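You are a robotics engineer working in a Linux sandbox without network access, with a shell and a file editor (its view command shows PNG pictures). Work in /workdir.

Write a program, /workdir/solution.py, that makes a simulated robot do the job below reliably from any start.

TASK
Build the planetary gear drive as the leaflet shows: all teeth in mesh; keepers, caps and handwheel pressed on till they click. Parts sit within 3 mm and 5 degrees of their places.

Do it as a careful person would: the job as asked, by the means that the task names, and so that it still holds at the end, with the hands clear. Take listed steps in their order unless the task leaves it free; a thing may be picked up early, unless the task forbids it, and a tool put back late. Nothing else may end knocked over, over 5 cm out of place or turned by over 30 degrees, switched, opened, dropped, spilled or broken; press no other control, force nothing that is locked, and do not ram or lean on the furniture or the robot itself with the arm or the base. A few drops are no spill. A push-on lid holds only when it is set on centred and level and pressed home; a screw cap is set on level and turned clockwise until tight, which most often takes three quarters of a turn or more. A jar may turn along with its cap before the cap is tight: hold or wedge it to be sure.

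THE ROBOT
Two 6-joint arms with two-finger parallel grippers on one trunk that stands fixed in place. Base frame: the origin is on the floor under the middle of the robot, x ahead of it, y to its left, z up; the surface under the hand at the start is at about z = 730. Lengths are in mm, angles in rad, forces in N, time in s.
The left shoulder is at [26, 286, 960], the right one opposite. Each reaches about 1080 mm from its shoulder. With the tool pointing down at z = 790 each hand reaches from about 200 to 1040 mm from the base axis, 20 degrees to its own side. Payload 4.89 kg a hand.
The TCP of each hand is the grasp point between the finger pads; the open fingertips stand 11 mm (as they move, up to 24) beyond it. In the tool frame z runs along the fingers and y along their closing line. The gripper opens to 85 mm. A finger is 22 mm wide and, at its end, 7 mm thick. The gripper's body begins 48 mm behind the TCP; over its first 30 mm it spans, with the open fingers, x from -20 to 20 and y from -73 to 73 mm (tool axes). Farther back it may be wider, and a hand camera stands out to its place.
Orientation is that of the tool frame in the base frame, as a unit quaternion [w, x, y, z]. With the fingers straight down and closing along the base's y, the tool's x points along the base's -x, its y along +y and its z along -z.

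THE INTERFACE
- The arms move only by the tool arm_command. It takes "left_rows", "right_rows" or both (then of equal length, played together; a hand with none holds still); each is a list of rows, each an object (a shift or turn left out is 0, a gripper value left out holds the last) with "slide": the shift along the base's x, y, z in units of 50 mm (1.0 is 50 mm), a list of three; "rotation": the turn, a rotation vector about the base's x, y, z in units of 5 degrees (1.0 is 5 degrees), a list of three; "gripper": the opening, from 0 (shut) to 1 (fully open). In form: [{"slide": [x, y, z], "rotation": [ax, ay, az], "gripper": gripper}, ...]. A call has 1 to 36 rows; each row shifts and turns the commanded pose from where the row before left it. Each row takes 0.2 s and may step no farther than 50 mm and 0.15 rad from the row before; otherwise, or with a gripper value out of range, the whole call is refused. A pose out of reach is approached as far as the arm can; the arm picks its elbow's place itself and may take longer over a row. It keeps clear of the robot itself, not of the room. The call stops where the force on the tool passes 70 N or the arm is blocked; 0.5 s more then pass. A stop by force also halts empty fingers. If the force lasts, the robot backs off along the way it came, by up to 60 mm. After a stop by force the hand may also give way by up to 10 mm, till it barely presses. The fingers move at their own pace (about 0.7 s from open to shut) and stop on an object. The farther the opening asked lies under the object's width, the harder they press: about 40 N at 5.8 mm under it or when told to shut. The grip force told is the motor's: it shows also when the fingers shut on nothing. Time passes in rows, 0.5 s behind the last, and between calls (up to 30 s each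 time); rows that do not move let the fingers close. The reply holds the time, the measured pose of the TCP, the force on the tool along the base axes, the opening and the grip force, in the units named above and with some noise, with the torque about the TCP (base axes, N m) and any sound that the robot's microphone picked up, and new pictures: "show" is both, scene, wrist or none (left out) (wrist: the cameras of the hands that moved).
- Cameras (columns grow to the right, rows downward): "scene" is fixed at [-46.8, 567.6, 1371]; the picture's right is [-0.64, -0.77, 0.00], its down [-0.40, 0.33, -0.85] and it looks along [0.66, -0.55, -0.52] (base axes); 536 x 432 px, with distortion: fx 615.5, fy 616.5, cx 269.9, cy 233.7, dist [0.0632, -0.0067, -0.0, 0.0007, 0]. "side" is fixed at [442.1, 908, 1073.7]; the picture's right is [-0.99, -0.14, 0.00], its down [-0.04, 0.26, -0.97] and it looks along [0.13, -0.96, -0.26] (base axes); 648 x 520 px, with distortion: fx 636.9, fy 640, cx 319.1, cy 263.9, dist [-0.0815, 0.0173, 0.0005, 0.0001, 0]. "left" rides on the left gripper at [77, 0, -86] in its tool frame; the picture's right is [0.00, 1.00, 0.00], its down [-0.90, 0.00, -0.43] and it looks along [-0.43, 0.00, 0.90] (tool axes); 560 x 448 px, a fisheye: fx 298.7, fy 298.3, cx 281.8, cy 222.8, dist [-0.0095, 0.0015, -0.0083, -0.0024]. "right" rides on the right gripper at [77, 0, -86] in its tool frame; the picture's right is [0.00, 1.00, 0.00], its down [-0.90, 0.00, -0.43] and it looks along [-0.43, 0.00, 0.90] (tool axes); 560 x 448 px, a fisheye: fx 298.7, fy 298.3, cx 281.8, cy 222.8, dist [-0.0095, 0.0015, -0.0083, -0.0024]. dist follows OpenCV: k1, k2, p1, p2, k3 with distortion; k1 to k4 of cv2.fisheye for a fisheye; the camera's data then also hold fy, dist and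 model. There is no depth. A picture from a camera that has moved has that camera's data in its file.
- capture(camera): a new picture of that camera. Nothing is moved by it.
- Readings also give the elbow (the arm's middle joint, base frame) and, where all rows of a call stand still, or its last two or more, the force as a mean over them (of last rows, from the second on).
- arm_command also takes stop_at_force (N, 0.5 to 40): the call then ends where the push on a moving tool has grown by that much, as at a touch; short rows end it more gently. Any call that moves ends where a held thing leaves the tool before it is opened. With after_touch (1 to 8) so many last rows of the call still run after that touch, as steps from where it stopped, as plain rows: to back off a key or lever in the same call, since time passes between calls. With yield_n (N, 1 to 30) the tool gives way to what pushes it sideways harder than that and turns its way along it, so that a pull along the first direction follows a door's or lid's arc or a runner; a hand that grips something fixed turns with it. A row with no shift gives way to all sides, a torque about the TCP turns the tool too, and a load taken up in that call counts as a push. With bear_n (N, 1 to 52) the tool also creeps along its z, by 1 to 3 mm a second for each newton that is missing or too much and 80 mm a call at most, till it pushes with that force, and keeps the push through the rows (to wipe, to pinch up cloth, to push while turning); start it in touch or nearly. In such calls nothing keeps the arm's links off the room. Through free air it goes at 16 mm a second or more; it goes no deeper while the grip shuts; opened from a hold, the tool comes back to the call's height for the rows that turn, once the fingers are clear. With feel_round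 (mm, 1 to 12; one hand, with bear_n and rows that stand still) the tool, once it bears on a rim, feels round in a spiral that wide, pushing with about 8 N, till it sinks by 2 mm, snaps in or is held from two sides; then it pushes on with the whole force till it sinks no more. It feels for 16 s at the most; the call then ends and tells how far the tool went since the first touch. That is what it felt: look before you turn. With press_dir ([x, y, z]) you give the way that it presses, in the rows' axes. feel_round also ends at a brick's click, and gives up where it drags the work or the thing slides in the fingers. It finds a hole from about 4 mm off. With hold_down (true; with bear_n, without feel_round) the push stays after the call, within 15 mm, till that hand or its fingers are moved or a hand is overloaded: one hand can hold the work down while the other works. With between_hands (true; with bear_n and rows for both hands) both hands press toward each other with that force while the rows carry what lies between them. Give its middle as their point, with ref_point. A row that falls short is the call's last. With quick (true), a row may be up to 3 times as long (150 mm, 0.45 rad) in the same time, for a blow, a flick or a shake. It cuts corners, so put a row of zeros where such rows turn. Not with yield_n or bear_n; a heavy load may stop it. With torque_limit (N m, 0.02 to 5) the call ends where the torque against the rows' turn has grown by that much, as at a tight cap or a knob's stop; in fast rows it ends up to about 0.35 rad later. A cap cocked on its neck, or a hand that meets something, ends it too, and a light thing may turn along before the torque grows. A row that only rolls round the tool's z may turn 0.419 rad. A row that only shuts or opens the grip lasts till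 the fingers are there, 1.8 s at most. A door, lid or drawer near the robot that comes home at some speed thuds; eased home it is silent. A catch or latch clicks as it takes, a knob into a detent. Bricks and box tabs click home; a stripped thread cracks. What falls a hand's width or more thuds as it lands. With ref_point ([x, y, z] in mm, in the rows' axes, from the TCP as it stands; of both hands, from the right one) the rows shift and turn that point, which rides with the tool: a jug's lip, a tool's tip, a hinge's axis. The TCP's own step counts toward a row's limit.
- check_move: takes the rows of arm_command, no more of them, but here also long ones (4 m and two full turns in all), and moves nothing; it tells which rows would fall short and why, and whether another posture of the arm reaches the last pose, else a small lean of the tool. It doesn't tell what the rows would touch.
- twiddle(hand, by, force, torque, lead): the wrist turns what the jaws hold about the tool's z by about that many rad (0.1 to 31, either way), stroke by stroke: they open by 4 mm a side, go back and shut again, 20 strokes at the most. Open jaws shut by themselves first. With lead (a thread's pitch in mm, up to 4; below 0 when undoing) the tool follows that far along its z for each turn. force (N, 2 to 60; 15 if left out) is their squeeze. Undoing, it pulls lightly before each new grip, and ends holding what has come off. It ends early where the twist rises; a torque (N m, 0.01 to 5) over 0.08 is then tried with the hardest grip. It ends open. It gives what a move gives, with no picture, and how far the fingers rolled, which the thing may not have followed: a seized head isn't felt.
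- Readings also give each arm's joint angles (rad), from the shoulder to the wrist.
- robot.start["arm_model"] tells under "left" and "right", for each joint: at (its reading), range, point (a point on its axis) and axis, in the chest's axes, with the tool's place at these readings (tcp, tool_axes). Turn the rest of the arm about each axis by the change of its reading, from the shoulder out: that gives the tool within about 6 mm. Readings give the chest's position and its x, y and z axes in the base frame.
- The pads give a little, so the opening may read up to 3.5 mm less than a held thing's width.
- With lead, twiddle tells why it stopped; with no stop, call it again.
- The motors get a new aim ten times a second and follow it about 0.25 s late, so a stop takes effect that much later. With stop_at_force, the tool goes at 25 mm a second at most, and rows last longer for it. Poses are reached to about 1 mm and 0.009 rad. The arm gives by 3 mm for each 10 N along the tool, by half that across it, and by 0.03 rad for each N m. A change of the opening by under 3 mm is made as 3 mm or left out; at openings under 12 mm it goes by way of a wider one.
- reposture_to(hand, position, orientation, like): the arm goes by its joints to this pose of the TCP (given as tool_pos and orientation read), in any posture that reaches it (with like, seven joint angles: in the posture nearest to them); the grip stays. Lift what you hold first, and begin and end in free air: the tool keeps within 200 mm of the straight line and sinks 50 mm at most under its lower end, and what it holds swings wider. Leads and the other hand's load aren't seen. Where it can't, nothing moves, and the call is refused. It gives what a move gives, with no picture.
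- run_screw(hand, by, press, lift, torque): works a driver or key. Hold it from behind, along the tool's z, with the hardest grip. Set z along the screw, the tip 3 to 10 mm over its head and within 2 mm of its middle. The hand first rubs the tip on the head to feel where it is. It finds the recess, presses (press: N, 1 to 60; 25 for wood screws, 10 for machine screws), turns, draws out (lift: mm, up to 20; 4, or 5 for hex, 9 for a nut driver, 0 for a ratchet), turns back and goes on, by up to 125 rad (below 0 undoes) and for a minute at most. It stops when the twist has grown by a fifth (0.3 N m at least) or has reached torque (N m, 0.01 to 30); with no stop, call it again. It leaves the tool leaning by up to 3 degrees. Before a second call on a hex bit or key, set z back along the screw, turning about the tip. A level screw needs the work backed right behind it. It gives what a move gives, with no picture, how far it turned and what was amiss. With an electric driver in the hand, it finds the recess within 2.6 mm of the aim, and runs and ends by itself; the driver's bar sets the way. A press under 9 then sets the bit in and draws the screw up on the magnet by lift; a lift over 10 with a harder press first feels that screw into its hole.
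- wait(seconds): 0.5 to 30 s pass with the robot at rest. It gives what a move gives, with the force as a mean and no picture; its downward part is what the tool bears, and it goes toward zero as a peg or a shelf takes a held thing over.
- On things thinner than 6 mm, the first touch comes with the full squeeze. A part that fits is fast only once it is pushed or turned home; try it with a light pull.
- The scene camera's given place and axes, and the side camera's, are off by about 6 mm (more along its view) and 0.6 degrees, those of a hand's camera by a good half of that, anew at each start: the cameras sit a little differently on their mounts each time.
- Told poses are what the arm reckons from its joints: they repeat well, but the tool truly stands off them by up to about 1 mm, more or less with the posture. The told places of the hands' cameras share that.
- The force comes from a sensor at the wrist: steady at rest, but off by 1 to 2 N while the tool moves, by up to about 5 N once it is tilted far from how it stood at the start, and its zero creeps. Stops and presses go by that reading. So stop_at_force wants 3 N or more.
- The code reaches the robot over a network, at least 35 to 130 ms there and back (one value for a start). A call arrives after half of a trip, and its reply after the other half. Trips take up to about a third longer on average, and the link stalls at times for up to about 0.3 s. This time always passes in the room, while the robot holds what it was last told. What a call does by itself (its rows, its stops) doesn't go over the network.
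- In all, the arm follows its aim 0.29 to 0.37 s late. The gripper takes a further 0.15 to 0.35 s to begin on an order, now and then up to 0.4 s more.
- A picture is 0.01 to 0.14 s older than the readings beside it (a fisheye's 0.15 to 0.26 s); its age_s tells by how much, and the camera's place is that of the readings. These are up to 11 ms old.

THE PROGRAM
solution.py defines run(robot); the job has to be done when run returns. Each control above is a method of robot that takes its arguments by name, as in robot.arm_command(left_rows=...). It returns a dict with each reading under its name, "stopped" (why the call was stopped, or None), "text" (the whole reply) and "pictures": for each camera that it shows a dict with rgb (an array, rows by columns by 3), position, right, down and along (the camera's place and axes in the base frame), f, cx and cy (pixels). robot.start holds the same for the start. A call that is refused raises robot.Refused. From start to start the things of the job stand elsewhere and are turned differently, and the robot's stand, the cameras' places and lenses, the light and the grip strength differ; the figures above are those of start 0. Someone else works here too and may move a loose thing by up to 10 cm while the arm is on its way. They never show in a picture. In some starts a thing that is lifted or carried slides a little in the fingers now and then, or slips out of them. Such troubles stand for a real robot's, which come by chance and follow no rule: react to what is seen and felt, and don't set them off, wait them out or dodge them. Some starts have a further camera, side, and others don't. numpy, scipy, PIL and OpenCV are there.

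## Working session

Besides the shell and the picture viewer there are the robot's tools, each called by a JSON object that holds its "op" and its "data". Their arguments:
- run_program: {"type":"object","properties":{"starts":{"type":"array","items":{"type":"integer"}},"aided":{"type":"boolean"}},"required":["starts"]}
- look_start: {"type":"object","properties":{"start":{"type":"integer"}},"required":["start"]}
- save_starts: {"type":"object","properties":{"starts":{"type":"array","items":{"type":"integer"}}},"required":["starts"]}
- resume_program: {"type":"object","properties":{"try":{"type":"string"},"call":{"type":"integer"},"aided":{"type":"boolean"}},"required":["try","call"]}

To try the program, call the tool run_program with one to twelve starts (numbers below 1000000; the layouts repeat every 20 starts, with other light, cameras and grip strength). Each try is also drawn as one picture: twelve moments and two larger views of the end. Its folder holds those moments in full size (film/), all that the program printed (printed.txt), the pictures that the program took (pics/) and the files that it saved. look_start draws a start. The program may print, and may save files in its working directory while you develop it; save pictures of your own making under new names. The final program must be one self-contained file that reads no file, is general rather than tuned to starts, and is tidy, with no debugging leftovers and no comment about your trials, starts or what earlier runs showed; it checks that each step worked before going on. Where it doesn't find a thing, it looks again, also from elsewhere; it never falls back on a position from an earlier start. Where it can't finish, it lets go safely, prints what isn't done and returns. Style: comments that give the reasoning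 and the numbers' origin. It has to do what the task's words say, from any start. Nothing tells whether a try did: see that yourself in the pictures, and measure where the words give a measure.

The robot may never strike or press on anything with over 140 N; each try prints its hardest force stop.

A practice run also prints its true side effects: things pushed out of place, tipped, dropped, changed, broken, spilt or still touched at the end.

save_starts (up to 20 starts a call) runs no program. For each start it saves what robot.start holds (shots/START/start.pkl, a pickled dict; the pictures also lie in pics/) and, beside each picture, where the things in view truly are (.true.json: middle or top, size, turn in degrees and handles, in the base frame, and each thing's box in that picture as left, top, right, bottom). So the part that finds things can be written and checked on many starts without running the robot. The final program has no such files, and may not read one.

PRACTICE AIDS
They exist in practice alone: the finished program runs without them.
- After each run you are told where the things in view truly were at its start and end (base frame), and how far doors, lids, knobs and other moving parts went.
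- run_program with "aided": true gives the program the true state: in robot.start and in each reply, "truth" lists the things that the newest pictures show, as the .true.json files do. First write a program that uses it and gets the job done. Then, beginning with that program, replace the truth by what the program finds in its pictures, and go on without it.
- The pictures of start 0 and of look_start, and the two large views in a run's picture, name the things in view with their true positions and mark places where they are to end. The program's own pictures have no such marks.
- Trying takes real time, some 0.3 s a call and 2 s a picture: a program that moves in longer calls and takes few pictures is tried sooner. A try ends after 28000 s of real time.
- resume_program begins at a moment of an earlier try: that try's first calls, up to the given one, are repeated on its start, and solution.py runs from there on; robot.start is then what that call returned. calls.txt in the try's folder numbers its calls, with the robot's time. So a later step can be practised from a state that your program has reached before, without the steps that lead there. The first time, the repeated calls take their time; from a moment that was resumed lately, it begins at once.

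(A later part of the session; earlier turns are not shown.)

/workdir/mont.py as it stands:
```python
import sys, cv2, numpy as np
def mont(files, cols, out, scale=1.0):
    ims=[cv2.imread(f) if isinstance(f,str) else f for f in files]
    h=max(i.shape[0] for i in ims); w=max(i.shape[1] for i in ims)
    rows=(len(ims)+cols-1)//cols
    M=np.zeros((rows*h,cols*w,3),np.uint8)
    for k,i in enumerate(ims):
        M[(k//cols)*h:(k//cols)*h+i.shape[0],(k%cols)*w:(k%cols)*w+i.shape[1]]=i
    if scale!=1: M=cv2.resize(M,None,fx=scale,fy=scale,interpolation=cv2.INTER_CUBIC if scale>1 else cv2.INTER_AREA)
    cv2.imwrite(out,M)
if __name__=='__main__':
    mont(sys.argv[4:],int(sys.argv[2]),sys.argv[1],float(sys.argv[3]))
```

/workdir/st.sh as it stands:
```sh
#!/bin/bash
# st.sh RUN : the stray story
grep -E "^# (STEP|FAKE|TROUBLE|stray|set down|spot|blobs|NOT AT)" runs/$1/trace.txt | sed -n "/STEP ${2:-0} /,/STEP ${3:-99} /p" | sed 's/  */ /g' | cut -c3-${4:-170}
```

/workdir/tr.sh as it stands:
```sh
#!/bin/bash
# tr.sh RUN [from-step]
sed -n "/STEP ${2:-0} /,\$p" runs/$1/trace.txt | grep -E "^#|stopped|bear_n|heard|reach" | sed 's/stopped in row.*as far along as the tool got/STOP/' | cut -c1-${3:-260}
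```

```bash
cd /workdir && sed -n 1,300p src/g_job.py
```

```text
# ---------------------------------------------------------------------------------------------
# The job
# ---------------------------------------------------------------------------------------------

# The leaflet's steps: kind and pose in the plate's frame. With 12, 15 and 42 teeth all are in mesh when
# the sun has a tooth, and the ring a gap, toward each planet, and each planet has a tooth pointing outward.
STEPS = ([('bearing', (*pin, 0, 0)) for pin in [(0, 0)] + PINS] + [('planet', (*pin, 0, 0)) for pin in PINS]
         + [('sun', (0, 0, 0, 0)), ('ring', (0, 0, 0, PERIOD['ring'] / 2))] + [('keeper', (*pin, 0, 0)) for pin in KEEPER_PINS]
         + [('carrier', (0, 0, 11.5, 0))] + [('cap', (*pin, 22.5, 0)) for pin in PINS] + [('wheel', (0, 0, 24, 0))])
SNAPS = ('keeper', 'cap', 'wheel')
# Width between the pads, the fingertips' height over the part's underside, the TCP's distance from its middle.
# The sun is taken by its shaft, the ring by its wall, a keeper by its head (above the ring), and the
# carrier from the end of one arm to the notch between the other two, which centres it.
GRIP = {'bearing': (22, 2.5, 0), 'planet': (49.5, 2.5, 0.3), 'sun': (15.5, 18, 0), 'ring': (15.2, 2.5, 67.4),
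        'keeper': (26, 14, 0), 'carrier': (64.7, 2.5, 17.3), 'cap': (16, 2.5, 0), 'wheel': (43, 3, 0)}
CLEAR = TABLE + 52              # above all loose parts (35) and the caps on the drive (44)
# How high over its seat a part first meets a pin or another part.
MOUTH = {'bearing': 32, 'planet': 12, 'sun': 12, 'ring': 12, 'keeper': 12, 'carrier': 23, 'cap': 10, 'wheel': 11}
PLAY = 6.0                      # between each pad and the part as the open fingers come down


def grips(part, sides=(1, -1)):
    """The ways to hold a part: which finger is the outer one, and the hand's pose."""
    width, tips, offset = GRIP[part.kind]
    for side in sides:
        for way in part.pose[3] + np.arange(0, 2 * PI - 0.01, PERIOD.get(part.kind, 10 * DEG)):
            yaw = wrap(way - side * PI / 2)
            if abs(yaw) < 92 * DEG:
                yield side, np.r_[part.pose[:3] + offset * heading(way) + [0, 0, tips + tip_reach(width)], yaw]


def finger_room(pos, axes, width, play, clutter):
    """The least distance from the opened fingers, which thicken toward the hand, to points above their tips."""
    x, y, z = ((clutter - pos) @ axes).T
    up = z + tip_reach(width)
    beyond = np.maximum(width / 2 - np.abs(y), np.abs(y) - (width / 2 + play + 7 + 0.4 * np.maximum(up, 0)))
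    beside = np.abs(x) - FINGER_HALF
    distance = np.hypot(np.maximum(beyond, 0), np.maximum(beside, 0)) + np.minimum(np.maximum(beyond, beside), 0)
    return float(np.min(distance, where=up > -1, initial=50))


class StrayGrip:
    """A way to take a stray and to set it down nearer to upright.

    The closing line has to be level and across the part's axis; leaning the hand then tips the part. Near the
    table the hand can lean from 30 degrees toward its camera to 60 away: a quarter turn at a time.
    """
    LEANS = (-30 * DEG, 60 * DEG)

    def __init__(self, stray, point, width, yaw, lean, shallow, play):
        self.width, self.yaw, self.lean, self.play = width, yaw, lean, play
        self.axes = hand_axes(yaw, lean)
        # The fingertips reach 5 mm past the point, or less where something is beneath them.
        self.pos = point + (tip_reach(width) - 5) * self.axes[:, 2] + [0, 0, shallow]
        tilt = self.tilt(stray, yaw)
        falls_flat = (12 if stray.kind == 'keeper' else 32) * DEG       # a keeper topples beyond 28 degrees, the others 50
        quarters = max(np.ceil((tilt + lean - self.LEANS[1] - falls_flat) / (PI / 2)), 0)
        self.last_lean = float(np.clip(lean + tilt - quarters * PI / 2, *self.LEANS))
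        left = abs(lean + tilt - quarters * PI / 2 - self.last_lean)
        self.cost = 1.5 * quarters + 2 * left + 0.25 * shallow + 0.15 * (PLAY - play)

    @staticmethod
    def tilt(stray, yaw):
        """How far the part's axis leans along the hand's heading, counted from -45 degrees."""
        angle = np.arctan2(stray.axes[:, 2] @ heading(yaw), stray.axes[2, 2])
        return (angle + PI / 4) % (PI if stray.kind in TWO_SIDED else 2 * PI) - PI / 4


def stray_grips(stray, middle_yaw):
    """All grips worth weighing, and the points of the stray itself that the fingers must miss."""
    kind, up = stray.kind, stray.axes[2, 2]
    width, _, offset = GRIP[kind]
    level, own = HEIGHT[kind] / 2, np.zeros((0, 3))
    # A part of two drums is held by the thin one only while that is on top.
    if kind == 'keeper':
        width, level, own = (15, 6.5, arc(12, 13, 36)[:, :3]) if up < -0.8 else (26, 17, own)
    if kind == 'sun':
        width, level, own = (15.5, 24, arc(17, 12, 36)[:, :3]) if up > 0.8 else (40, 6, own)
    found = []
    for way in np.arange(0, 2 * PI - 0.01, PERIOD['carrier'] if kind == 'carrier' else 6 * DEG):
        across = stray.axes @ heading(way)
        if abs(across[2]) > (0.5 if kind == 'carrier' else 0.3):
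            continue
        point = stray.put(offset * heading(way) + [0, 0, level])
        for side in (1, -1) if offset > 1 else (1,):
            swing = wrap(np.arctan2(across[1], across[0]) - side * PI / 2 - middle_yaw)
            yaw = middle_yaw + np.clip(swing, -165 * DEG, 165 * DEG)
            needed = np.clip(StrayGrip.LEANS[1] - StrayGrip.tilt(stray, yaw), StrayGrip.LEANS[0], 0)
            for lean, shallow, play in itertools.product({0.0, needed}, range(6), (PLAY, 2.5)):
                grip = StrayGrip(stray, point, width, yaw, lean, shallow, play)
                grip.cost += 6 * abs(across[2]) + 0.2 * abs(swing)
                if point[2] - 5 * np.cos(lean) + shallow + FINGER_HALF * np.sin(lean) > TABLE + 1.5:
                    found.append(grip)
    return found, stray.put(own)


class Job:
    def __init__(self, robot):
        self.robot = robot
        self.hands = [Hand(robot, 'left'), Hand(robot, 'right')]
        self.bench = Bench()
        self.plate = None
        self.built = []             # the parts on the plate, in its frame
        self.last_seen = None       # where the part of the present step was last known to be

    # -- moving about

    def take_turn(self, hand):
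        """Only one hand is over the table at a time; the other waits high up before its shoulder."""
        for other in self.hands:
            if other is not hand and not other.parked:
                self.park(other)
        hand.parked = False

    def park(self, hand):
        self.travel(hand, np.array([400, 420 * hand.sign, 1000.0]), 0.0)
        hand.parked = True

    def travel(self, hand, pos, yaw, opening=None):
        """Goes to a pose above the parts. If the leaflet is in the way, it draws back from it first."""
        def room(pose):
            return self.bench.headroom(hand.hull(pose[:3], pose[3], max(hand.width(), opening or 0)))

        start, end = np.r_[hand.pos, hand.yaw], np.r_[pos, yaw]
        needed = min(12, room(start) - 4, room(end) - 4)
        for back in range(0, 240, 40):
            way = [start, start - [back, 0, 0, 0], end - [back, 0, 0, 0], end] if back else [start, end]
            if all(room(pose) >= needed for a, b in zip(way, way[1:]) for pose in np.linspace(a, b, 12)):
                break
        for pose in way[1:]:
            hand.go(pose[:3], yaw=pose[3], opening=opening, rest=int(pose is end))

    def look_down(self, hand, place, height):
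        """A picture from above a place, or from as little nearer to the arm as reach and leaflet allow."""
        self.take_turn(hand)
        over = np.r_[place[:2], TABLE + height] - tool_axes(0) @ CAMERA_AT
        home = np.array([250, 420 * hand.sign, over[2]]) - over
        for shift in np.arange(0, 400, 10):
            for pos in (over - [shift, 0, 0], over + shift * home / np.linalg.norm(home)):
                if hand.stretch(pos) < 0.99 and self.bench.headroom(hand.hull(pos, 0.0, 85)) > 15:
                    self.travel(hand, pos, 0.0, 85)
                    return hand.look()
        raise Trouble('no place to look from')

    # -- getting ready

    def search_plate(self):
        """The plate's rough pose, from the first pictures or else from high above the table."""
        for hand in self.hands:
            plate = find_plate(hand.view_of(self.robot.start['pictures'][hand.side]))
            if plate is not None:
                return plate
        for hand in self.hands:
            for place in ((500, 0), (400, 150 * hand.sign), (600, 250 * hand.sign)):
                plate = find_plate(self.look_down(hand, place, 400))
                if plate is not None:
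                    return plate
        raise Trouble('the base plate was not found')

    def prepare(self, hand):
        """Touches the plate for the hand's true height, then calibrates its camera on the plate's edges."""
        self.take_turn(hand)
        bare = put([-55, -55, tip_reach(30)], np.r_[self.plate[:3], wrap(self.plate[3], PI)])     # no pin or bracket here
        hand.go(bare + [0, 0, 120], yaw=0.0, opening=30, rest=0)
        hand.go(bare + [0, 0, 12])
        if not hand.sink(bare[2] - 10, 4, step=2):
            raise Trouble('the plate was not felt')
        change = hand.reading()[0][2] - tip_reach(hand.width()) - self.plate[2]
        hand.lift += change
        hand.pos[2] -= change
        hand.go(hand.pos + [0, 0, 70], rest=0)
        TAG[0] = 'cal'  #DEV
        views = []
        # Several turns and heights tell the camera's shift from its tilt.
        for x, y, z, yaw in ((-60, 0, 160, 0), (-60, -70, 180, 0), (0, -65, 180, 90), (-60, 70, 180, 0),
                             (0, 65, 180, -90), (-60, 0, 250, 0), (40, 0, 250, 0)):
            pos = self.plate[:3] + [x, y, z] - tool_axes(yaw * DEG) @ CAMERA_AT
            while hand.stretch(pos) > 0.99:
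                pos += [-5, 5 * hand.sign, 0]
            hand.go(pos, yaw=yaw * DEG, opening=85)
            views.append(hand.look())
        hand.calibrate(views, self.plate)
        self.plate = hand.plate

    def scan(self, hand, place, height):
        """Looks down on a place and notes the loose parts. Returns the picture's map and those parts."""
        ground = Ground(self.look_down(hand, place, height), hand.plate)
        return ground, self.bench.add(ground.parts())

    def lookouts(self, sign):
        """Six pictures from 300 mm over these places cover one half of the table."""
        return [self.plate[:2] + [x, y * sign] for x, y in ((60, 110), (-110, 110), (-270, 110), (-270, 330), (-110, 330), (60, 330))]

    def survey(self, hand):
        TAG[0] = 'survey'  #DEV
        for place in self.lookouts(hand.sign):
            self.bench.take_in(self.scan(hand, place, 300)[0])

    # -- strays

    def nearer_hand(self, place):
        """The hand that reaches a place better; the one that is out already has a small lead."""
        return min(self.hands, key=lambda hand: hand.stretch(np.r_[place[:2], TABLE]) + 0.08 * hand.parked)

    def known(self, hand, loose):
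        return [Part(part.kind, compose(hand.plate, part.pose)) for part in self.built] + loose

    def examine(self, hand, kind, place, loose):
        """Four pictures from all round a place. Returns the stray there and the first picture's map, or None."""
        TAG[0] = 'round'  #DEV
        height = 165 + RADIUS[kind]
        grounds = [Ground(self.look_down(hand, place[:2] + height * np.array(shift), height), hand.plate, 1.3)
                   for shift in ((-0.15, 0), (-0.15, 0.65), (-0.75, 0), (-0.15, -0.65))]
        known = self.known(hand, loose)
        stray, score = fit_stray(kind, [Witness(ground, kind, place, known) for ground in grounds], place, known)
        return (stray, grounds[0]) if score > 0.5 else None

    def search(self, kind, loose):
        """Looks for a part that is none of the known ones: where it was last, on the plate, then everywhere."""
        places = sorted(self.lookouts(1) + self.lookouts(-1), key=lambda place: apart(place, self.last_seen))
        places = [self.last_seen[:2] - [40, 0], self.plate[:2] - [50, 0]] + places + [place + [60, 70 * np.sign(place[1])] for place in places]
        examined = []
        for place in places:
            hand = self.nearer_hand(place + [60, 0])
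            TAG[0] = 'search'  #DEV
            ground = self.scan(hand, place, 270)[0]
            blobs = ground.blobs(kind, ground.unexplained(kind, self.known(hand, loose)), 0.25)
            log('blobs', place, [(p[:2].round().tolist(), round(s, 2)) for p, s in blobs])  #DEV
            for guess, _ in blobs[:4]:
                if not self.bench.foreign[self.bench.cells(guess)] and all(apart(guess, other) > 10 for other in examined):
                    examined.append(guess)
                    hand = self.nearer_hand(guess)
                    found = self.examine(hand, kind, guess, loose)
                    if found:
                        return hand, *found
        return None

    def recover(self, kind):
        """Finds the part of the present step again and sees to it that it stands upright on the table."""
        wanted = {other for other, _ in STEPS[len(self.built):]}
        loose = [part for part in self.bench.loose if part.kind in wanted]
        for _ in range(8):
            found = self.search(kind, loose)
            if not found:
                return
            hand, stray, ground = found
            self.bench.loose = list(loose)
            self.last_seen = stray.middle
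            if stray.stands(hand.plate):
                self.bench.add([stray.as_part()])
                return
            self.move_stray(hand, stray, ground)

    def free_spot(self, hand, kind, grip, held):
        """The hand's pose for setting a stray down on its own side, with room for the part and the leaning hand.

        It leans toward the outside: that keeps the wrist's links level, and so off the table.
        """
        yaw = -hand.sign * PI / 2
        axes = hand_axes(yaw, grip.last_lean)
        hull = hand.hull(np.array([0, 0, 12]) - axes @ held, yaw, grip.width + 2 * PLAY, grip.last_lean)
        room = self.bench.room(hand.plate)

        def merit(spot):
            return (min(room[self.bench.cells(spot)] - RADIUS[kind] - 15, room[self.bench.cells(spot + hull[hull[:, 2] < 55])].min(), 40)
                    + min(self.bench.headroom(spot + hull) - 15, 0) - 0.02 * apart(spot, grip.pos))

        spot = max((np.array([x, y * hand.sign, TABLE]) for x in range(360, 721, 20) for y in range(140, 421, 20)), key=merit)
        log('spot', spot, merit(spot))  #DEV
        return np.r_[spot - axes @ held, yaw]

    def move_stray(self, hand, stray, ground):
        """Takes a stray to a free spot of the table, and turns it toward upright on the way."""
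        kind = stray.kind
        choices, own = stray_grips(stray, hand.middle_yaw(stray.middle))
        flat = np.stack(np.meshgrid(np.arange(-80, 81, 5), np.arange(-100, 101, 5), 0), -1).reshape(-1, 3)
        others = [part.outline() for part in self.bench.loose]
        clutter = np.vstack([own, self.drive(hand.plate), put(flat, hand.plate), *others])
        clutter = clutter[np.linalg.norm(clutter - stray.middle, axis=1) < RADIUS[kind] + 50]

        def merit(grip):
            room = finger_room(grip.pos, grip.axes, grip.width, grip.play, clutter)
            headroom = self.bench.headroom(hand.hull(grip.pos, grip.yaw, grip.width + 2 * grip.play, grip.lean))
            wrist = grip.pos + 242 * (grip.axes[:, 2] - [0, 0, 1])
            return (min(room, 2) + min(room, 0) + min(headroom - 15, 0) / 2 - grip.cost
                    - 500 * max(hand.stretch(wrist) - 0.98, 0))

        if not choices:
            raise GiveUp('the %s lies so that the fingers cannot take it' % kind)
        grip = max(choices, key=merit)
        log('stray grip', grip.pos, np.degrees([grip.yaw, grip.lean, grip.last_lean]), grip.width, grip.play, 'cost', grip.cost, 'room', finger_room(grip.pos, grip.axes, grip.width, grip.play, clutter), merit(grip))  #DEV
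        opening = grip.width + 2 * grip.play
        high = CLEAR + 55
        self.travel(hand, np.r_[grip.pos[:2], high], grip.yaw, opening)
        hand.go(hand.at_height(grip.pos[2] + RADIUS[kind] / 2 + 25), lean=grip.lean)
        if hand.sink(grip.pos[2], 6, step=3) and hand.pos[2] > grip.pos[2] + 2:
            raise Trouble('a finger met something beside the %s' % kind)
        got = hand.grip(grip.width - 9)
        TAG[0] = 'straygrip'  #DEV
        hand.look()  #DEV
```

```bash
cd /workdir && sed -n 300,600p src/g_job.py; cat devhooks.py t_fake.py t_res.py
```

```text
        hand.look()  #DEV
        if abs(got - grip.width) > 4:
            hand.grip(opening)
            raise Trouble('the fingers closed to %.0f mm on the %s' % (got, kind))
        held = (stray.middle - grip.pos) @ grip.axes
        pose = self.free_spot(hand, kind, grip, held)
        hand.load = Part(kind, [*(held - [0, 0, HEIGHT[kind] / 2]), 0])
        hand.taken_from = np.r_[pose[:2], TABLE - hand.load.pose[2], pose[3]]
        hand.go(hand.at_height(high), step=15, rest=0)
        hand.go(lean=0.0, rest=0)
        self.travel(hand, np.r_[pose[:2], high], pose[3])
        hand.go(lean=grip.last_lean)
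        hand.sink(pose[2] + HEIGHT[kind] / 2 + min(RADIUS[kind], 25) + 5, 6, step=4)
        hand.sink(pose[2], 4)
        self.last_seen = hand.pos + hand_axes(hand.yaw, hand.lean) @ held
        log('set down', self.last_seen, hand.force())  #DEV
        self.let_go(hand, 4)
        hand.go(lean=0.0)

    # -- taking a part

    def hand_for(self, part, place):
        return min(self.hands, key=lambda hand: hand.stretch(part.pose) + hand.stretch(compose(self.plate, place.pose)))

    def locate(self, place):
        """Finds a loose part for this place and measures it from above. Returns hand, part and map."""
        for _ in range(8):
            if not any(part.kind == place.kind for part in self.bench.loose):
                self.recover(place.kind)
            guess = max((part for part in self.bench.loose if part.kind == place.kind), key=lambda part: part.quality, default=None)
            if guess is None:
                break
            self.last_seen = guess.pose
            hand = self.hand_for(guess, place)
            self.bench.forget(guess.pose, 15)
            TAG[0] = 'over'  #DEV
            ground, parts = self.scan(hand, guess.pose, 280 if place.kind == 'ring' else 225)
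            for part in parts:
                if part.kind == place.kind and apart(part.pose, guess.pose) < 15:
                    self.bench.forget(part.pose, 10)
                    return hand, part, ground
            log('NOT AT', guess.pose)  #DEV
        raise GiveUp('no %s was found' % place.kind)

    def drive(self, plate):
        """Points on all that stands on the plate."""
        pins = [arc(4, 32, 12, pin)[:, :3] for pin in PINS] + [arc(4, 10.5, 12, pin)[:, :3] for pin in [(0, 0)] + KEEPER_PINS]
        return put(np.vstack(pins + [part.outline() for part in self.built]), plate)

    def best_grip(self, hand, part, clutter, play, sides=(1, -1)):
        """The grip with room for the fingers and the hand, and otherwise with the wrist turned least."""
        width = GRIP[part.kind][0]

        def merit(grip):
            pose = grip[1]
            headroom = self.bench.headroom(hand.hull(pose[:3], pose[3], width + 2 * play))
            return (min(finger_room(pose[:3], turn(pose[3]), width, play, clutter), 5) + min(headroom - 15, 0) / 2
                    - abs(pose[3]) - 500 * max(hand.stretch(pose[:3]) - 0.98, 0))

        grip = max(grips(part, sides), key=merit)
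        log('grip', part.kind, grip[0], grip[1], 'merit', merit(grip))  #DEV
        return grip

    def pick(self, hand, part, ground):
        """Takes a part off the table and notes how it sits in the fingers. Returns the grip's side."""
        width = GRIP[part.kind][0]
        points = ground.points[ground.shown & (ground.wood < 0.5)]
        clutter = np.vstack([points[(part.outside(points) > 6) & (off_plate(points, hand.plate) > -3)] + [0, 0, 6],
                             self.drive(hand.plate)])
        side, pose = self.best_grip(hand, part, clutter, PLAY)
        opening = width + 2 * PLAY
        self.travel(hand, np.r_[pose[:2], CLEAR + tip_reach(opening)], pose[3], opening)
        TAG[0] = 'hover'  #DEV
        near, score = fit_part(hand.look(), part.kind, part.pose, 4)
        log('hover', part.kind, part.pose, 'near-over', near - part.pose, score)  #DEV
        if score < 0.8 * LEAST_EDGES[part.kind] or apart(near, part.pose) > 2.5:
            raise Trouble('the %s is no longer where it was seen' % part.kind)
        pose[:2] += (near - part.pose)[:2] / 2
        hand.go(np.r_[pose[:2], hand.pos[2]], rest=0)
        if hand.sink(pose[2], 6, step=4):
            raise Trouble('a finger met something beside the %s' % part.kind)
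        got = hand.grip(width - 9)          # the full squeeze comes at 5.8 mm under the width
        TAG[0] = 'gripped'  #DEV
        view = hand.look()
        held, score = fit_part(view, part.kind, near, 4)
        log('gripped', got, 'held', relative(view.hand, held), 'moved', held - near, score)  #DEV
        if abs(got - width) > 2.5:
            hand.grip(opening)
            raise Trouble('the fingers closed to %.0f mm on the %s' % (got, part.kind))
        hand.load, hand.taken_from = Part(part.kind, relative(view.hand, held), score), np.r_[hand.pos, hand.yaw]
        hand.go(hand.at_height(CLEAR - hand.load.pose[2]), step=25, rest=0)
        return side

    # -- setting it on

    def hand_pose(self, hand, goal, yaw):
        """The hand's pose, nearest to this yaw, that puts the held part at the goal."""
        held = hand.load
        if held.kind in PERIOD:
            yaw += wrap(goal[3] - held.pose[3] - yaw, PERIOD[held.kind])
        return np.r_[goal[:3] - turn(yaw) @ held.pose[:3], yaw]

    def check_hold(self, hand, view):
        """One picture can't tell a slide downward from one sideways, so a part that slid is taken anew."""
        kind = hand.load.kind
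        expected = compose(view.hand, hand.load.pose)
        close_score = fit_part(view, kind, expected, 0)[1]
        wide, wide_score = fit_part(view, kind, expected, 6)
        shifted = apart(wide, expected) > 1.2 or abs(wrap(wide[3] - expected[3], PERIOD.get(kind, PI))) > 2 * DEG
        log('held', relative(view.hand, wide) - hand.load.pose, wide_score, close_score, hand.width())  #DEV
        if (abs(hand.width() - GRIP[kind][0]) > 2.5 or close_score < 0.5 * hand.load.quality
                or (shifted and wide_score > close_score + 0.04)):
            raise Trouble('the %s slid in the fingers' % kind)

    def lower(self, hand, seat):
        """Lowers the held part with a light push, and a firmer one after a catch on a chamfer. Returns the gap left."""
        gap = np.inf
        for force in (8, 14, 14, 14):
            hand.sink(seat - 10, force)
            before, gap = gap, hand.reading()[0][2] - seat
            log('seat gap', gap, hand.force())  #DEV
            if gap < 1.5 or before - gap < 0.7 or hand.clicked:
                break
        return gap

    def set_on(self, hand, place, side):
        kind = place.kind
        goal = compose(hand.plate, place.pose)
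        yaw = self.best_grip(hand, Part(kind, goal), self.drive(hand.plate), 3, (side,))[1][3]
        pose = self.hand_pose(hand, goal, yaw)
        self.travel(hand, np.r_[pose[:2], hand.pos[2]], pose[3])
        TAG[0] = 'held'  #DEV
        view = hand.look()
        self.check_hold(hand, view)
        pose = self.hand_pose(hand, compose(hand.plate_in(view), place.pose), yaw)
        hand.go(pose[:3] + [0, 0, MOUTH[kind] + 3], yaw=pose[3], step=10)
        log('aim', pose, 'reading-aim', hand.reading()[0] - pose[:3], 'plate change', hand.plate_in(view) - hand.plate)  #DEV
        slack = 3.5 if kind in SNAPS else 2.5       # a snap fit stands up to 2.5 mm high before the press
        gap = self.lower(hand, pose[2])
        if gap > slack and not hand.clicked:
            TAG[0] = 'stuck'  #DEV
            hand.look()  #DEV
            hand.bear([{'slide': [0, 0, 0]}] * 5, 12, feel_round=2.5)
            gap = self.lower(hand, pose[2])
        log('seated', kind, hand.reading()[0] - pose[:3])  #DEV
        if gap > slack and not hand.clicked:
            raise Trouble('the %s stuck %.0f mm above its seat' % (kind, gap))
        hand.taken_from, self.last_seen = None, goal        # from here on it stays, whatever happens
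        if kind in SNAPS and not hand.clicked:
            hand.sink(pose[2] - 20, 20)             # a weak grip holds about this much
            log('pressed', kind, hand.reading()[0] - pose[:3], hand.clicked)  #DEV
        self.let_go(hand, 3)

    def let_go(self, hand, play):
        hand.grip(min(hand.width() + 2 * play, 85))
        hand.load = None
        hand.go(hand.at_height(CLEAR + 8 + tip_reach(hand.width())), step=25)

    def press(self, hand, place):
        """Presses a snap fit home with the shut fingertips."""
        top = put(place.pose[:3] + [0, 0, HEIGHT[place.kind] + tip_reach(0)], hand.plate)
        above = np.r_[top[:2], CLEAR + 8 + tip_reach(0)]
        self.travel(hand, above, hand.yaw, 0)
        hand.sink(top[2] - 20, 38)                  # push fits take up to 30 N
        log('fingertips', hand.reading()[0] - top, hand.clicked)  #DEV
        hand.go(above, step=25)
        if not hand.clicked:
            raise Trouble('the %s did not click' % place.kind)

    def sits(self, hand, place):
        """Whether a slanted picture shows the part at its place. One that stands high would seem shifted in it."""
        view = hand.look()
        goal = compose(hand.plate_in(view), place.pose)
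        seen, edges = fit_part(view, place.kind, goal, 4)
        colour = Ground(view, hand.plate).colour_at(Part(place.kind, seen))
        log('after', place.kind, relative(goal, seen), edges, colour)  #DEV
        return apart(seen, goal) < 2.5 and edges > 0.7 * LEAST_EDGES[place.kind] and (colour > 0.3 or place.kind in GREY)

    def sits_after_all(self, hand, place):
        """A second look, with open fingers: a part that slipped just over its pin may have dropped home."""
        self.take_turn(hand)
        self.travel(hand, put(place.pose[:3] * [1, 1, 0] + [0, 0, 90], hand.plate), 0.0, 85)
        return self.sits(hand, place)

    # -- the steps

    def make_free(self, hand):
        """After a trouble the hand rises, and what it still holds goes back to the table."""
        if hand.load and hand.width() < hand.asked + 3:
            # The loss is felt half a second late, so the part lies up to 100 mm back along the way.
            here = np.r_[hand.pos, hand.yaw]
            way = 0 * here if hand.taken_from is None else hand.taken_from - here
            self.last_seen = compose(here + way * 100 / max(np.linalg.norm(way[:2]), 100), hand.load.pose)
            hand.load = None
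        if hand.load and (hand.clicked or hand.taken_from is None):     # a pull on it would lift the whole plate
            self.let_go(hand, 3)
        lowest = hand.load.pose[2] - 5 if hand.load else -tip_reach(hand.width())
        if hand.pos[2] + lowest < CLEAR:
            hand.go(hand.at_height(CLEAR - lowest), step=15)
        if abs(hand.lean) > 2 * DEG:
            hand.go(lean=0.0)
        if hand.load:
            back = hand.taken_from
            self.travel(hand, np.r_[back[:2], hand.pos[2]], back[3])
            if not hand.sink(back[2] + 12, 6, step=4):
                hand.sink(back[2] - 6, 4)
            self.last_seen = compose(back, hand.load.pose)
            self.let_go(hand, PLAY)

    def attempt(self, place, again):
        """One step of the leaflet. After a trouble it first finds out what became of the part."""
        hand = min(self.hands, key=lambda hand: hand.parked)
        if again:
            self.make_free(hand)
        if not (again and self.sits_after_all(hand, place)):
            if again:
                self.recover(place.kind)
            hand, part, ground = self.locate(place)
            self.set_on(hand, place, self.pick(hand, part, ground))
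            TAG[0] = 'after'  #DEV
            if not self.sits(hand, place) and not hand.clicked:
                raise Trouble('the %s is not seen at its place' % place.kind)
        if place.kind in SNAPS and not hand.clicked:
            self.press(hand, place)

    def fit(self, place):
        self.last_seen = self.plate
        for hand in self.hands:
            hand.clicked = False
        for count in range(10):
            try:
                self.attempt(place, again=count > 0)
                self.built.append(place)
                return
            except Trouble as trouble:
                print('Step %d: %s.' % (len(self.built) + 1, str(trouble)[:150]))
                log('TROUBLE', trouble)  #DEV
                TAG[0] = 'trouble'  #DEV
                [h.look() for h in self.hands if not h.parked]  #DEV
        raise GiveUp('the %s could not be fitted' % place.kind)

    def build(self):
        self.plate = self.search_plate()
        for hand in self.hands:
            self.prepare(hand)
            self.survey(hand)
        self.bench.find_big_things()
        self.bench.find_foreign_things()
        log('loose', len(self.bench.loose), [(p.kind, p.pose[:2].round().tolist()) for p in self.bench.loose])  #DEV
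        self.assemble()

    def assemble(self):
        for kind, pose in STEPS[len(self.built):]:
            checkpoint(self, len(self.built))  #DEV
            self.fit(Part(kind, pose))

    def leave(self):
        """Puts down what is still held and takes both hands clear of the work."""
        for hand in self.hands:
            try:
                self.make_free(hand)
                if not hand.parked:
                    self.park(hand)
            except Trouble as trouble:
                print('While leaving: %s.' % trouble)


def run(robot):
    job = Job(robot)
    try:
        job.build()
    except (Trouble, GiveUp) as reason:
        print('Stopped: %s. Not fitted: %s.' % (reason, ', '.join(kind for kind, _ in STEPS[len(job.built):])))
    else:
        print('The drive is built.')
    job.leave()
import pickle as _pk, re as _re, atexit as _ae
np.set_printoptions(precision=2, suppress=True, linewidth=200)
_KEPT = []; _TR = open('trace.txt', 'w'); _N = [0]; TAG = ['']
def keep(hand, pic):
    _KEPT.append(1)
    with open('views.pkl', 'ab') as f:
        _pk.dump(dict(n=len(_KEPT) - 1, call=_N[0], side=hand.side, tag=TAG[0], pic=dict(pic, rgb=cv2.imencode('.png', pic['rgb'])[1]), width=hand.width(), mount=hand.mount, lift=hand.lift, plate=hand.plate, truth=hand.reply.get('truth')), f)
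    _TR.write('   view %d\n' % (len(_KEPT) - 1))
def note(hand, rows, options):
    _N[0] += 1; r = hand.reply; s = hand.side
    extra = [l for l in r['text'].split('\n') if not _re.match(r'(t:|left_|right_|chest|left joints allow|right joints allow)', l)]
    _TR.write('%d t%.0f %s n%d %s pos%s yaw%.0f F%s M%s w%.1f g%.0f %s\n' % (_N[0], r['t'], s[0], len(rows), {k: v for k, v in options.items() if k != 'show'} or '', hand.reading()[0], np.degrees(hand.yaw), r[s + '_ft_force'], r[s + '_moment'], hand.width(), r[s + '_grip_force'], ' | '.join(extra)))
    _TR.flush()
def log(*a):
    _TR.write('# ' + ' '.join(str(np.round(x, 2)) if isinstance(x, (float, np.ndarray, np.floating)) else str(x) for x in a) + '\n'); _TR.flush()
def checkpoint(job, k):
    hs = [{a: b for a, b in h.__dict__.items() if a not in ('robot', 'reply', 'load')} for h in job.hands]
    b = dict(job.bench.__dict__, loose=[(p.kind, p.pose, p.quality) for p in job.bench.loose])
    del b['points']
    b['wood'] = b['wood'].astype(np.float16); b['looks'] = b['looks'].astype(np.float16); b['rise'] = b['rise'].astype(np.float32)
    import gzip
    _pk.dump((hs, b, [(p.kind, p.pose) for p in job.built], _N[0]), gzip.open('state%d.gz' % k, 'wb'))
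    log('STEP', k, 'after call', _N[0])
def restore(job, path):
    import gzip
    hs, b, built, n = _pk.load(gzip.open(path, 'rb')); _N[0] = n
    for h, d in zip(job.hands, hs): h.__dict__.update(d)
    job.plate = job.hands[0].plate; job.bench.__dict__.update(b); job.bench.loose = [Part(*p) for p in b['loose']]
    for a in ('wood', 'looks', 'rise'): setattr(job.bench, a, b[a].astype(float))
    job.built = [Part(*p) for p in built]
_set_on = Job.set_on
_done = set()
def _fake(self, hand, place, side):
    """Development only: lets go of the part on the way, once for each chosen step."""
    k = len(self.built)
    if k in _done or k not in DROP_STEPS:
        return _set_on(self, hand, place, side)
    _done.add(k)
    rng = np.random.default_rng(int(hand.pos[0] * 10) + k)
    goal = compose(hand.plate, place.pose)
    way = np.r_[goal[:2] - hand.load.pose[:2] - hand.pos[:2], 0]; n = max(int(np.ceil(np.linalg.norm(way) / 40)), 1)
    at = int(rng.integers(max(n - 3, 0), n + 1)) if rng.random() < ON_PLATE else int(rng.integers(0, max(n - 3, 1)))
    rows = [{'slide': (way / n / 50).tolist()} for _ in range(min(n, at + 3))] + [{'slide': [0, 0, 0]}] * 3
    rows[at] = dict(rows[at], gripper=min((hand.width() + 14) / 85, 1))
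    hand.send(rows); hand.send([{'slide': [0, 0, 0]}] * 3); hand.follow(1)
    hand.grip(hand.asked)
    log('FAKE DROP', place.kind, at, n)
    raise Trouble('fake drop')
Job.set_on = _fake
def run(robot):
    job = Job(robot); restore(job, RESUME)
    try:
        job.assemble()
    except (Trouble, GiveUp) as trouble:
        print('Not done:', trouble)
    job.leave()
```

```bash
cd /workdir && ./st.sh 021_start1 10 99 200 | head -60; echo; ./tr.sh 021_start1 10 240 | grep -v "^# blobs" | tail -60
```

```text
STEP 10 after call 846
FAKE DROP keeper 4 4
TROUBLE fake drop
blobs [443.52 -32.74] [([613.0, -101.0], 0.72)]
stray keeper [ 620.16 -103.33 741.49] axis [ 0.02 -0.03 -1. ] [0.58 0.59]
stray grip [ 629.77 -103.21 767.3 ] [ 0.04 -30. 58.6 ] 15 6.0 cost 2.97 room 2.01 -0.97
spot [ 680. -200. 730.] 37.82
TROUBLE the right arm: stopped in row 9 (right hand): the held thing left the tool; the commanded pose is now the measured one
blobs [ 640. -220.99] [([639.0, -304.0], 0.91), ([797.0, -54.0], 0.78), ([797.0, -35.0], 0.76), ([797.0, -16.0], 0.76), ([797.0, 4.0], 0.75), ([797.0, -73.0], 0.74), ([797.0, -91.0], 0.66), ([553.0,
stray keeper [ 640.11 -308.22 740.81] axis [ 0.02 -0.01 -1. ] [0.57 0.54]
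stray grip [ 649.71 -308.96 766.63] [ -4.73 -30. 58.77] 15 6.0 cost 2.83 room 2.07 -0.83
spot [ 640. -300. 730.] 39.74
TROUBLE the right arm: stopped in row 6 (right hand): the arm was blocked (forearm on something outside); the commanded pose is now the measured one
blobs [ 600. -321.03] [([641.0, -315.0], 0.86), ([583.0, -123.0], 0.57), ([618.0, -124.0], 0.57), ([481.0, -112.0], 0.54), ([489.0, -134.0], 0.3)]
stray keeper [ 644.32 -315.59 741.28] axis [ 0.02 -0.01 -1. ] [0.58 0.53]
stray grip [ 653.36 -318.97 767.1 ] [-20.47 -30. 59.05] 15 6.0 cost 2.82 room 2.12 -0.82
spot [ 660. -320. 730.] 39.87
TROUBLE the right arm: stopped in row 6 (right hand): the arm was blocked (forearm on something outside); the commanded pose is now the measured one
blobs [ 620. -341.1] [([658.0, -335.0], 0.87), ([621.0, -125.0], 0.62), ([583.0, -125.0], 0.59), ([504.0, -136.0], 0.53)]
TROUBLE the right arm: stopped in row 5 (right hand): the arm was blocked; the commanded pose is now the measured one
blobs [ 620. -341.1] [([659.0, -334.0], 0.89), ([620.0, -123.0], 0.7), ([503.0, -137.0], 0.69), ([582.0, -124.0], 0.6), ([519.0, -127.0], 0.26)]
TROUBLE the right arm: stopped in row 5 (right hand): the arm was blocked; the commanded pose is now the measured one
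blobs [ 620. -341.1] [([659.0, -334.0], 0.86), ([620.0, -123.0], 0.65), ([583.0, -124.0], 0.6), ([504.0, -134.0], 0.45)]
TROUBLE the right arm: stopped in row 5 (right hand): the arm was blocked; the commanded pose is now the measured one
blobs [ 620. -341.1] [([659.0, -334.0], 0.87), ([620.0, -123.0], 0.69), ([583.0, -124.0], 0.6), ([504.0, -133.0], 0.42)]
TROUBLE the right arm: stopped in row 5 (right hand): the arm was blocked (forearm on something outside); the commanded pose is now the measured one
blobs [ 620. -341.1] [([660.0, -334.0], 0.85), ([621.0, -122.0], 0.66), ([583.0, -124.0], 0.59), ([503.0, -132.0], 0.42), ([532.0, -270.0], 0.26)]
TROUBLE the right arm: stopped in row 5 (right hand): the arm was blocked; the commanded pose is now the measured one
blobs [ 620. -341.1] [([660.0, -334.0], 0.86), ([621.0, -123.0], 0.66), ([583.0, -124.0], 0.6), ([505.0, -131.0], 0.43), ([530.0, -268.0], 0.32)]
TROUBLE the right arm: stopped in row 5 (right hand): the arm was blocked; the commanded pose is now the measured one

# STEP 10 after call 846
# grip keeper 1 [447.25 -17.13 768.01   0.  ] merit 5.0
# hover keeper [447.25 -17.13 730.     0.  ] near-over [-0.1   0.05  0.    0.  ] 0.61
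# gripped 25.7 held [ -0.1    0.11 -36.93   0.  ] moved [0.32 0.13 0.   0.  ] 0.57
# FAKE DROP keeper 4 4
# TROUBLE fake drop
# after keeper [ 3.66 -3.96  0.    0.  ] 0.17 0.0
# stray keeper [ 620.16 -103.33  741.49] axis [ 0.02 -0.03 -1.  ] [0.58 0.59]
# stray grip [ 629.77 -103.21  767.3 ] [  0.04 -30.    58.6 ] 15 6.0 cost 2.97 room 2.01 -0.97
# spot [ 680. -200.  730.] 37.82
881 t1586 r n19 {'stop_at_force': 6} pos[ 679.6  -225.2   803.06] yaw90 F[0.5, -1.0, -1.1] M[0.24, 0.11, -0.01] w6.5 g0 stopped in row 9 (right hand): the held thing left the tool; the commanded pose is now the measured one
# TROUBLE the right arm: stopped in row 9 (right hand): the held thing left the tool; the commanded pose is now the measured one
# after keeper [ 3.13 -4.74  0.    0.  ] 0.19 0.0
# stray keeper [ 640.11 -308.22  740.81] axis [ 0.02 -0.01 -1.  ] [0.57 0.54]
# stray grip [ 649.71 -308.96  766.63] [ -4.73 -30.    58.77] 15 6.0 cost 2.83 room 2.07 -0.83
# spot [ 640. -300.  730.] 39.74
906 t1630 r n9  pos[ 636.2  -309.6   842.26] yaw90 F[1.8, -3.2, -1.3] M[0.33, 0.25, 0.02] w14.3 g20 the right forearm leant on something, up to 159 N | hardest press of base, trunk or arm so far: 149 N | stops so far: 1 | stopped in row 6 (
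# TROUBLE the right arm: stopped in row 6 (right hand): the arm was blocked (forearm on something outside); the commanded pose is now the measured one
912 t1642 r n13 {'stop_at_force': 4} pos[ 640.5  -327.3   772.46] yaw90 F[0.5, 0.0, 1.7] M[0.03, 0.04, 0.0] w14.3 g19 hardest press of base, trunk or arm so far: 149 N | stops so far: 1 | STOP
# after keeper [ 3.82 -4.01  0.    0.  ] 0.21 0.0
# stray keeper [ 644.32 -315.59  741.28] axis [ 0.02 -0.01 -1.  ] [0.58 0.53]
# stray grip [ 653.36 -318.97  767.1 ] [-20.47 -30.    59.05] 15 6.0 cost 2.82 room 2.12 -0.82
# spot [ 660. -320.  730.] 39.87
935 t1684 r n9  pos[ 658.9  -342.5   837.86] yaw90 F[0.3, -0.7, -0.1] M[0.13, 0.05, -0.03] w14.3 g19 the right forearm leant on something, up to 47 N | hardest press of base, trunk or arm so far: 149 N | stops so far: 2 | stopped in row 6 (
# TROUBLE the right arm: stopped in row 6 (right hand): the arm was blocked (forearm on something outside); the commanded pose is now the measured one
941 t1695 r n13 {'stop_at_force': 4} pos[ 660.2  -346.6   772.76] yaw90 F[0.0, -0.2, 1.5] M[0.06, -0.03, 0.0] w14.3 g19 hardest press of base, trunk or arm so far: 149 N | stops so far: 2 | STOP
# after keeper [ 3.84 -4.01  0.    0.  ] 0.19 0.0
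954 t1716 r n5  pos[ 701.   -439.2   821.96] yaw0 F[-0.3, -0.4, 0.9] M[0.04, -0.07, -0.02] w85.3 g0 the right forearm leant on something, up to 34 N | hardest press of base, trunk or arm so far: 149 N | stops so far: 3 | stopped in row 5 (r
# TROUBLE the right arm: stopped in row 5 (right hand): the arm was blocked; the commanded pose is now the measured one
# after keeper [ 3.87 -4.04  0.    0.  ] 0.19 0.0
967 t1736 r n5  pos[ 701.5  -439.4   822.26] yaw0 F[-0.3, -0.6, 0.5] M[0.07, -0.03, 0.0] w85.3 g0 the right forearm leant on something, up to 39 N | hardest press of base, trunk or arm so far: 149 N | stops so far: 4 | stopped in row 5 (rig
# TROUBLE the right arm: stopped in row 5 (right hand): the arm was blocked; the commanded pose is now the measured one
# after keeper [ 3.18 -4.37  0.    0.  ] 0.19 0.0
980 t1756 r n5  pos[ 701.6  -439.6   821.76] yaw0 F[0.0, -0.3, 0.2] M[0.03, 0.0, 0.0] w85.3 g0 the right forearm leant on something, up to 49 N | hardest press of base, trunk or arm so far: 149 N | stops so far: 5 | stopped in row 5 (right 
# TROUBLE the right arm: stopped in row 5 (right hand): the arm was blocked; the commanded pose is now the measured one
# after keeper [ 3.09 -4.83  0.    0.  ] 0.2 0.0
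993 t1776 r n5  pos[ 702.2  -439.8   822.06] yaw0 F[-1.4, 1.4, 0.6] M[-0.14, -0.17, 0.02] w85.3 g0 the right forearm leant on something, up to 51 N | hardest press of base, trunk or arm so far: 149 N | stops so far: 6 | stopped in row 5 (ri
# TROUBLE the right arm: stopped in row 5 (right hand): the arm was blocked (forearm on something outside); the commanded pose is now the measured one
# after keeper [ 3.88 -4.14  0.    0.  ] 0.19 0.0
1006 t1796 r n5  pos[ 703.   -439.    822.26] yaw0 F[-0.4, -0.3, 0.9] M[0.04, -0.06, 0.0] w85.3 g0 the right forearm leant on something, up to 52 N | hardest press of base, trunk or arm so far: 149 N | stops so far: 7 | stopped in row 5 (ri
# TROUBLE the right arm: stopped in row 5 (right hand): the arm was blocked; the commanded pose is now the measured one
# after keeper [ 3.9  -3.97  0.    0.  ] 0.2 0.0
1019 t1815 r n5  pos[ 701.7  -439.6   822.46] yaw0 F[-0.3, -0.1, 0.1] M[0.02, -0.06, 0.01] w85.3 g0 the right forearm leant on something, up to 51 N | hardest press of base, trunk or arm so far: 149 N | stops so far: 8 | stopped in row 5 (r
# TROUBLE the right arm: stopped in row 5 (right hand): the arm was blocked; the commanded pose is now the measured one
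```

```bash
cd /workdir && cat dev.py; ls runs | tail -12; ls runs/021_start1 | head -40
```

```text
import glob,json,pickle,sys,time
for f in sorted(glob.glob('/workdir/src/*.py')): exec(compile(open(f).read(),f,'exec'))
def log(*a): pass
from mont import mont
from cam import load
np.set_printoptions(precision=2,suppress=True,linewidth=220)
def truth(s):
    seen={}
    for f in glob.glob(f'/workdir/shots/{s%20}/pics/*.true.json'):
        for t in json.load(open(f))['things']: seen[(t['name'],tuple(t['centre']))]=t
    N={'ball bearing':'bearing','planet gear':'planet','sun gear':'sun','ring gear':'ring','planet carrier':'carrier','pin cap':'cap','ribbed handwheel':'wheel','ring keeper':'keeper'}
    return [(N[t['name']],np.array(t['centre']),t['yaw']) for t in seen.values()]
def views(run,tag=None):
    out=[]
    with open(f'/workdir/runs/{run}/views.pkl','rb') as f:
        while True:
            try: d=pickle.load(f)
            except EOFError: break
            d['pic']['rgb']=cv2.imdecode(d['pic']['rgb'],1)
            p=dict(d['pic'],position=np.array(d['pic']['position'])-[0,0,d['lift']])
            v=View(p,d['width'],d['mount']); v.info=d
            if tag is None or d['tag']==tag: out.append(v)
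    return out
def crop(v,centre,half=45,k=4,parts=(),gamma=0.7):
    uv=v.project(np.array(centre[:3],float)); M=np.array([[k,0,(half-uv[0])*k],[0,k,(half-uv[1])*k]])
    im=cv2.warpAffine(v.rgb,M,(2*half*k,2*half*k),flags=cv2.INTER_CUBIC); im=(255*(im/255.)**gamma).astype(np.uint8)[:,:,::-1].copy()
    for p,col in zip(parts,((0,255,0),(0,0,255),(255,0,0))):
        o=put(visible_edges(v,p.kind,p.pose)[:,:3],p.pose)
        for q in v.project(o):
            cv2.circle(im,tuple(np.round(M@np.r_[q,1]).astype(int).tolist()),1,col,-1)
    cv2.putText(im,'%d %s'%(v.info['n'],v.info['tag']),(2,14),0,0.5,(255,255,0),1)
    return im
def tips(v,up=8): return v.tcp-[0,0,tip_reach(v.opening)-up]
014_start27
014_start28
014_start30
014_start35
015_start19
016_start19
017_start20
018_start21
019_start22
020_start23
021_start0
021_start1
calls.txt
film
film.png
pics
printed.txt
solution.py
state0.gz
state1.gz
state10.gz
state2.gz
state3.gz
state4.gz
state5.gz
state6.gz
state7.gz
state8.gz
state9.gz
trace.txt
views.pkl
```

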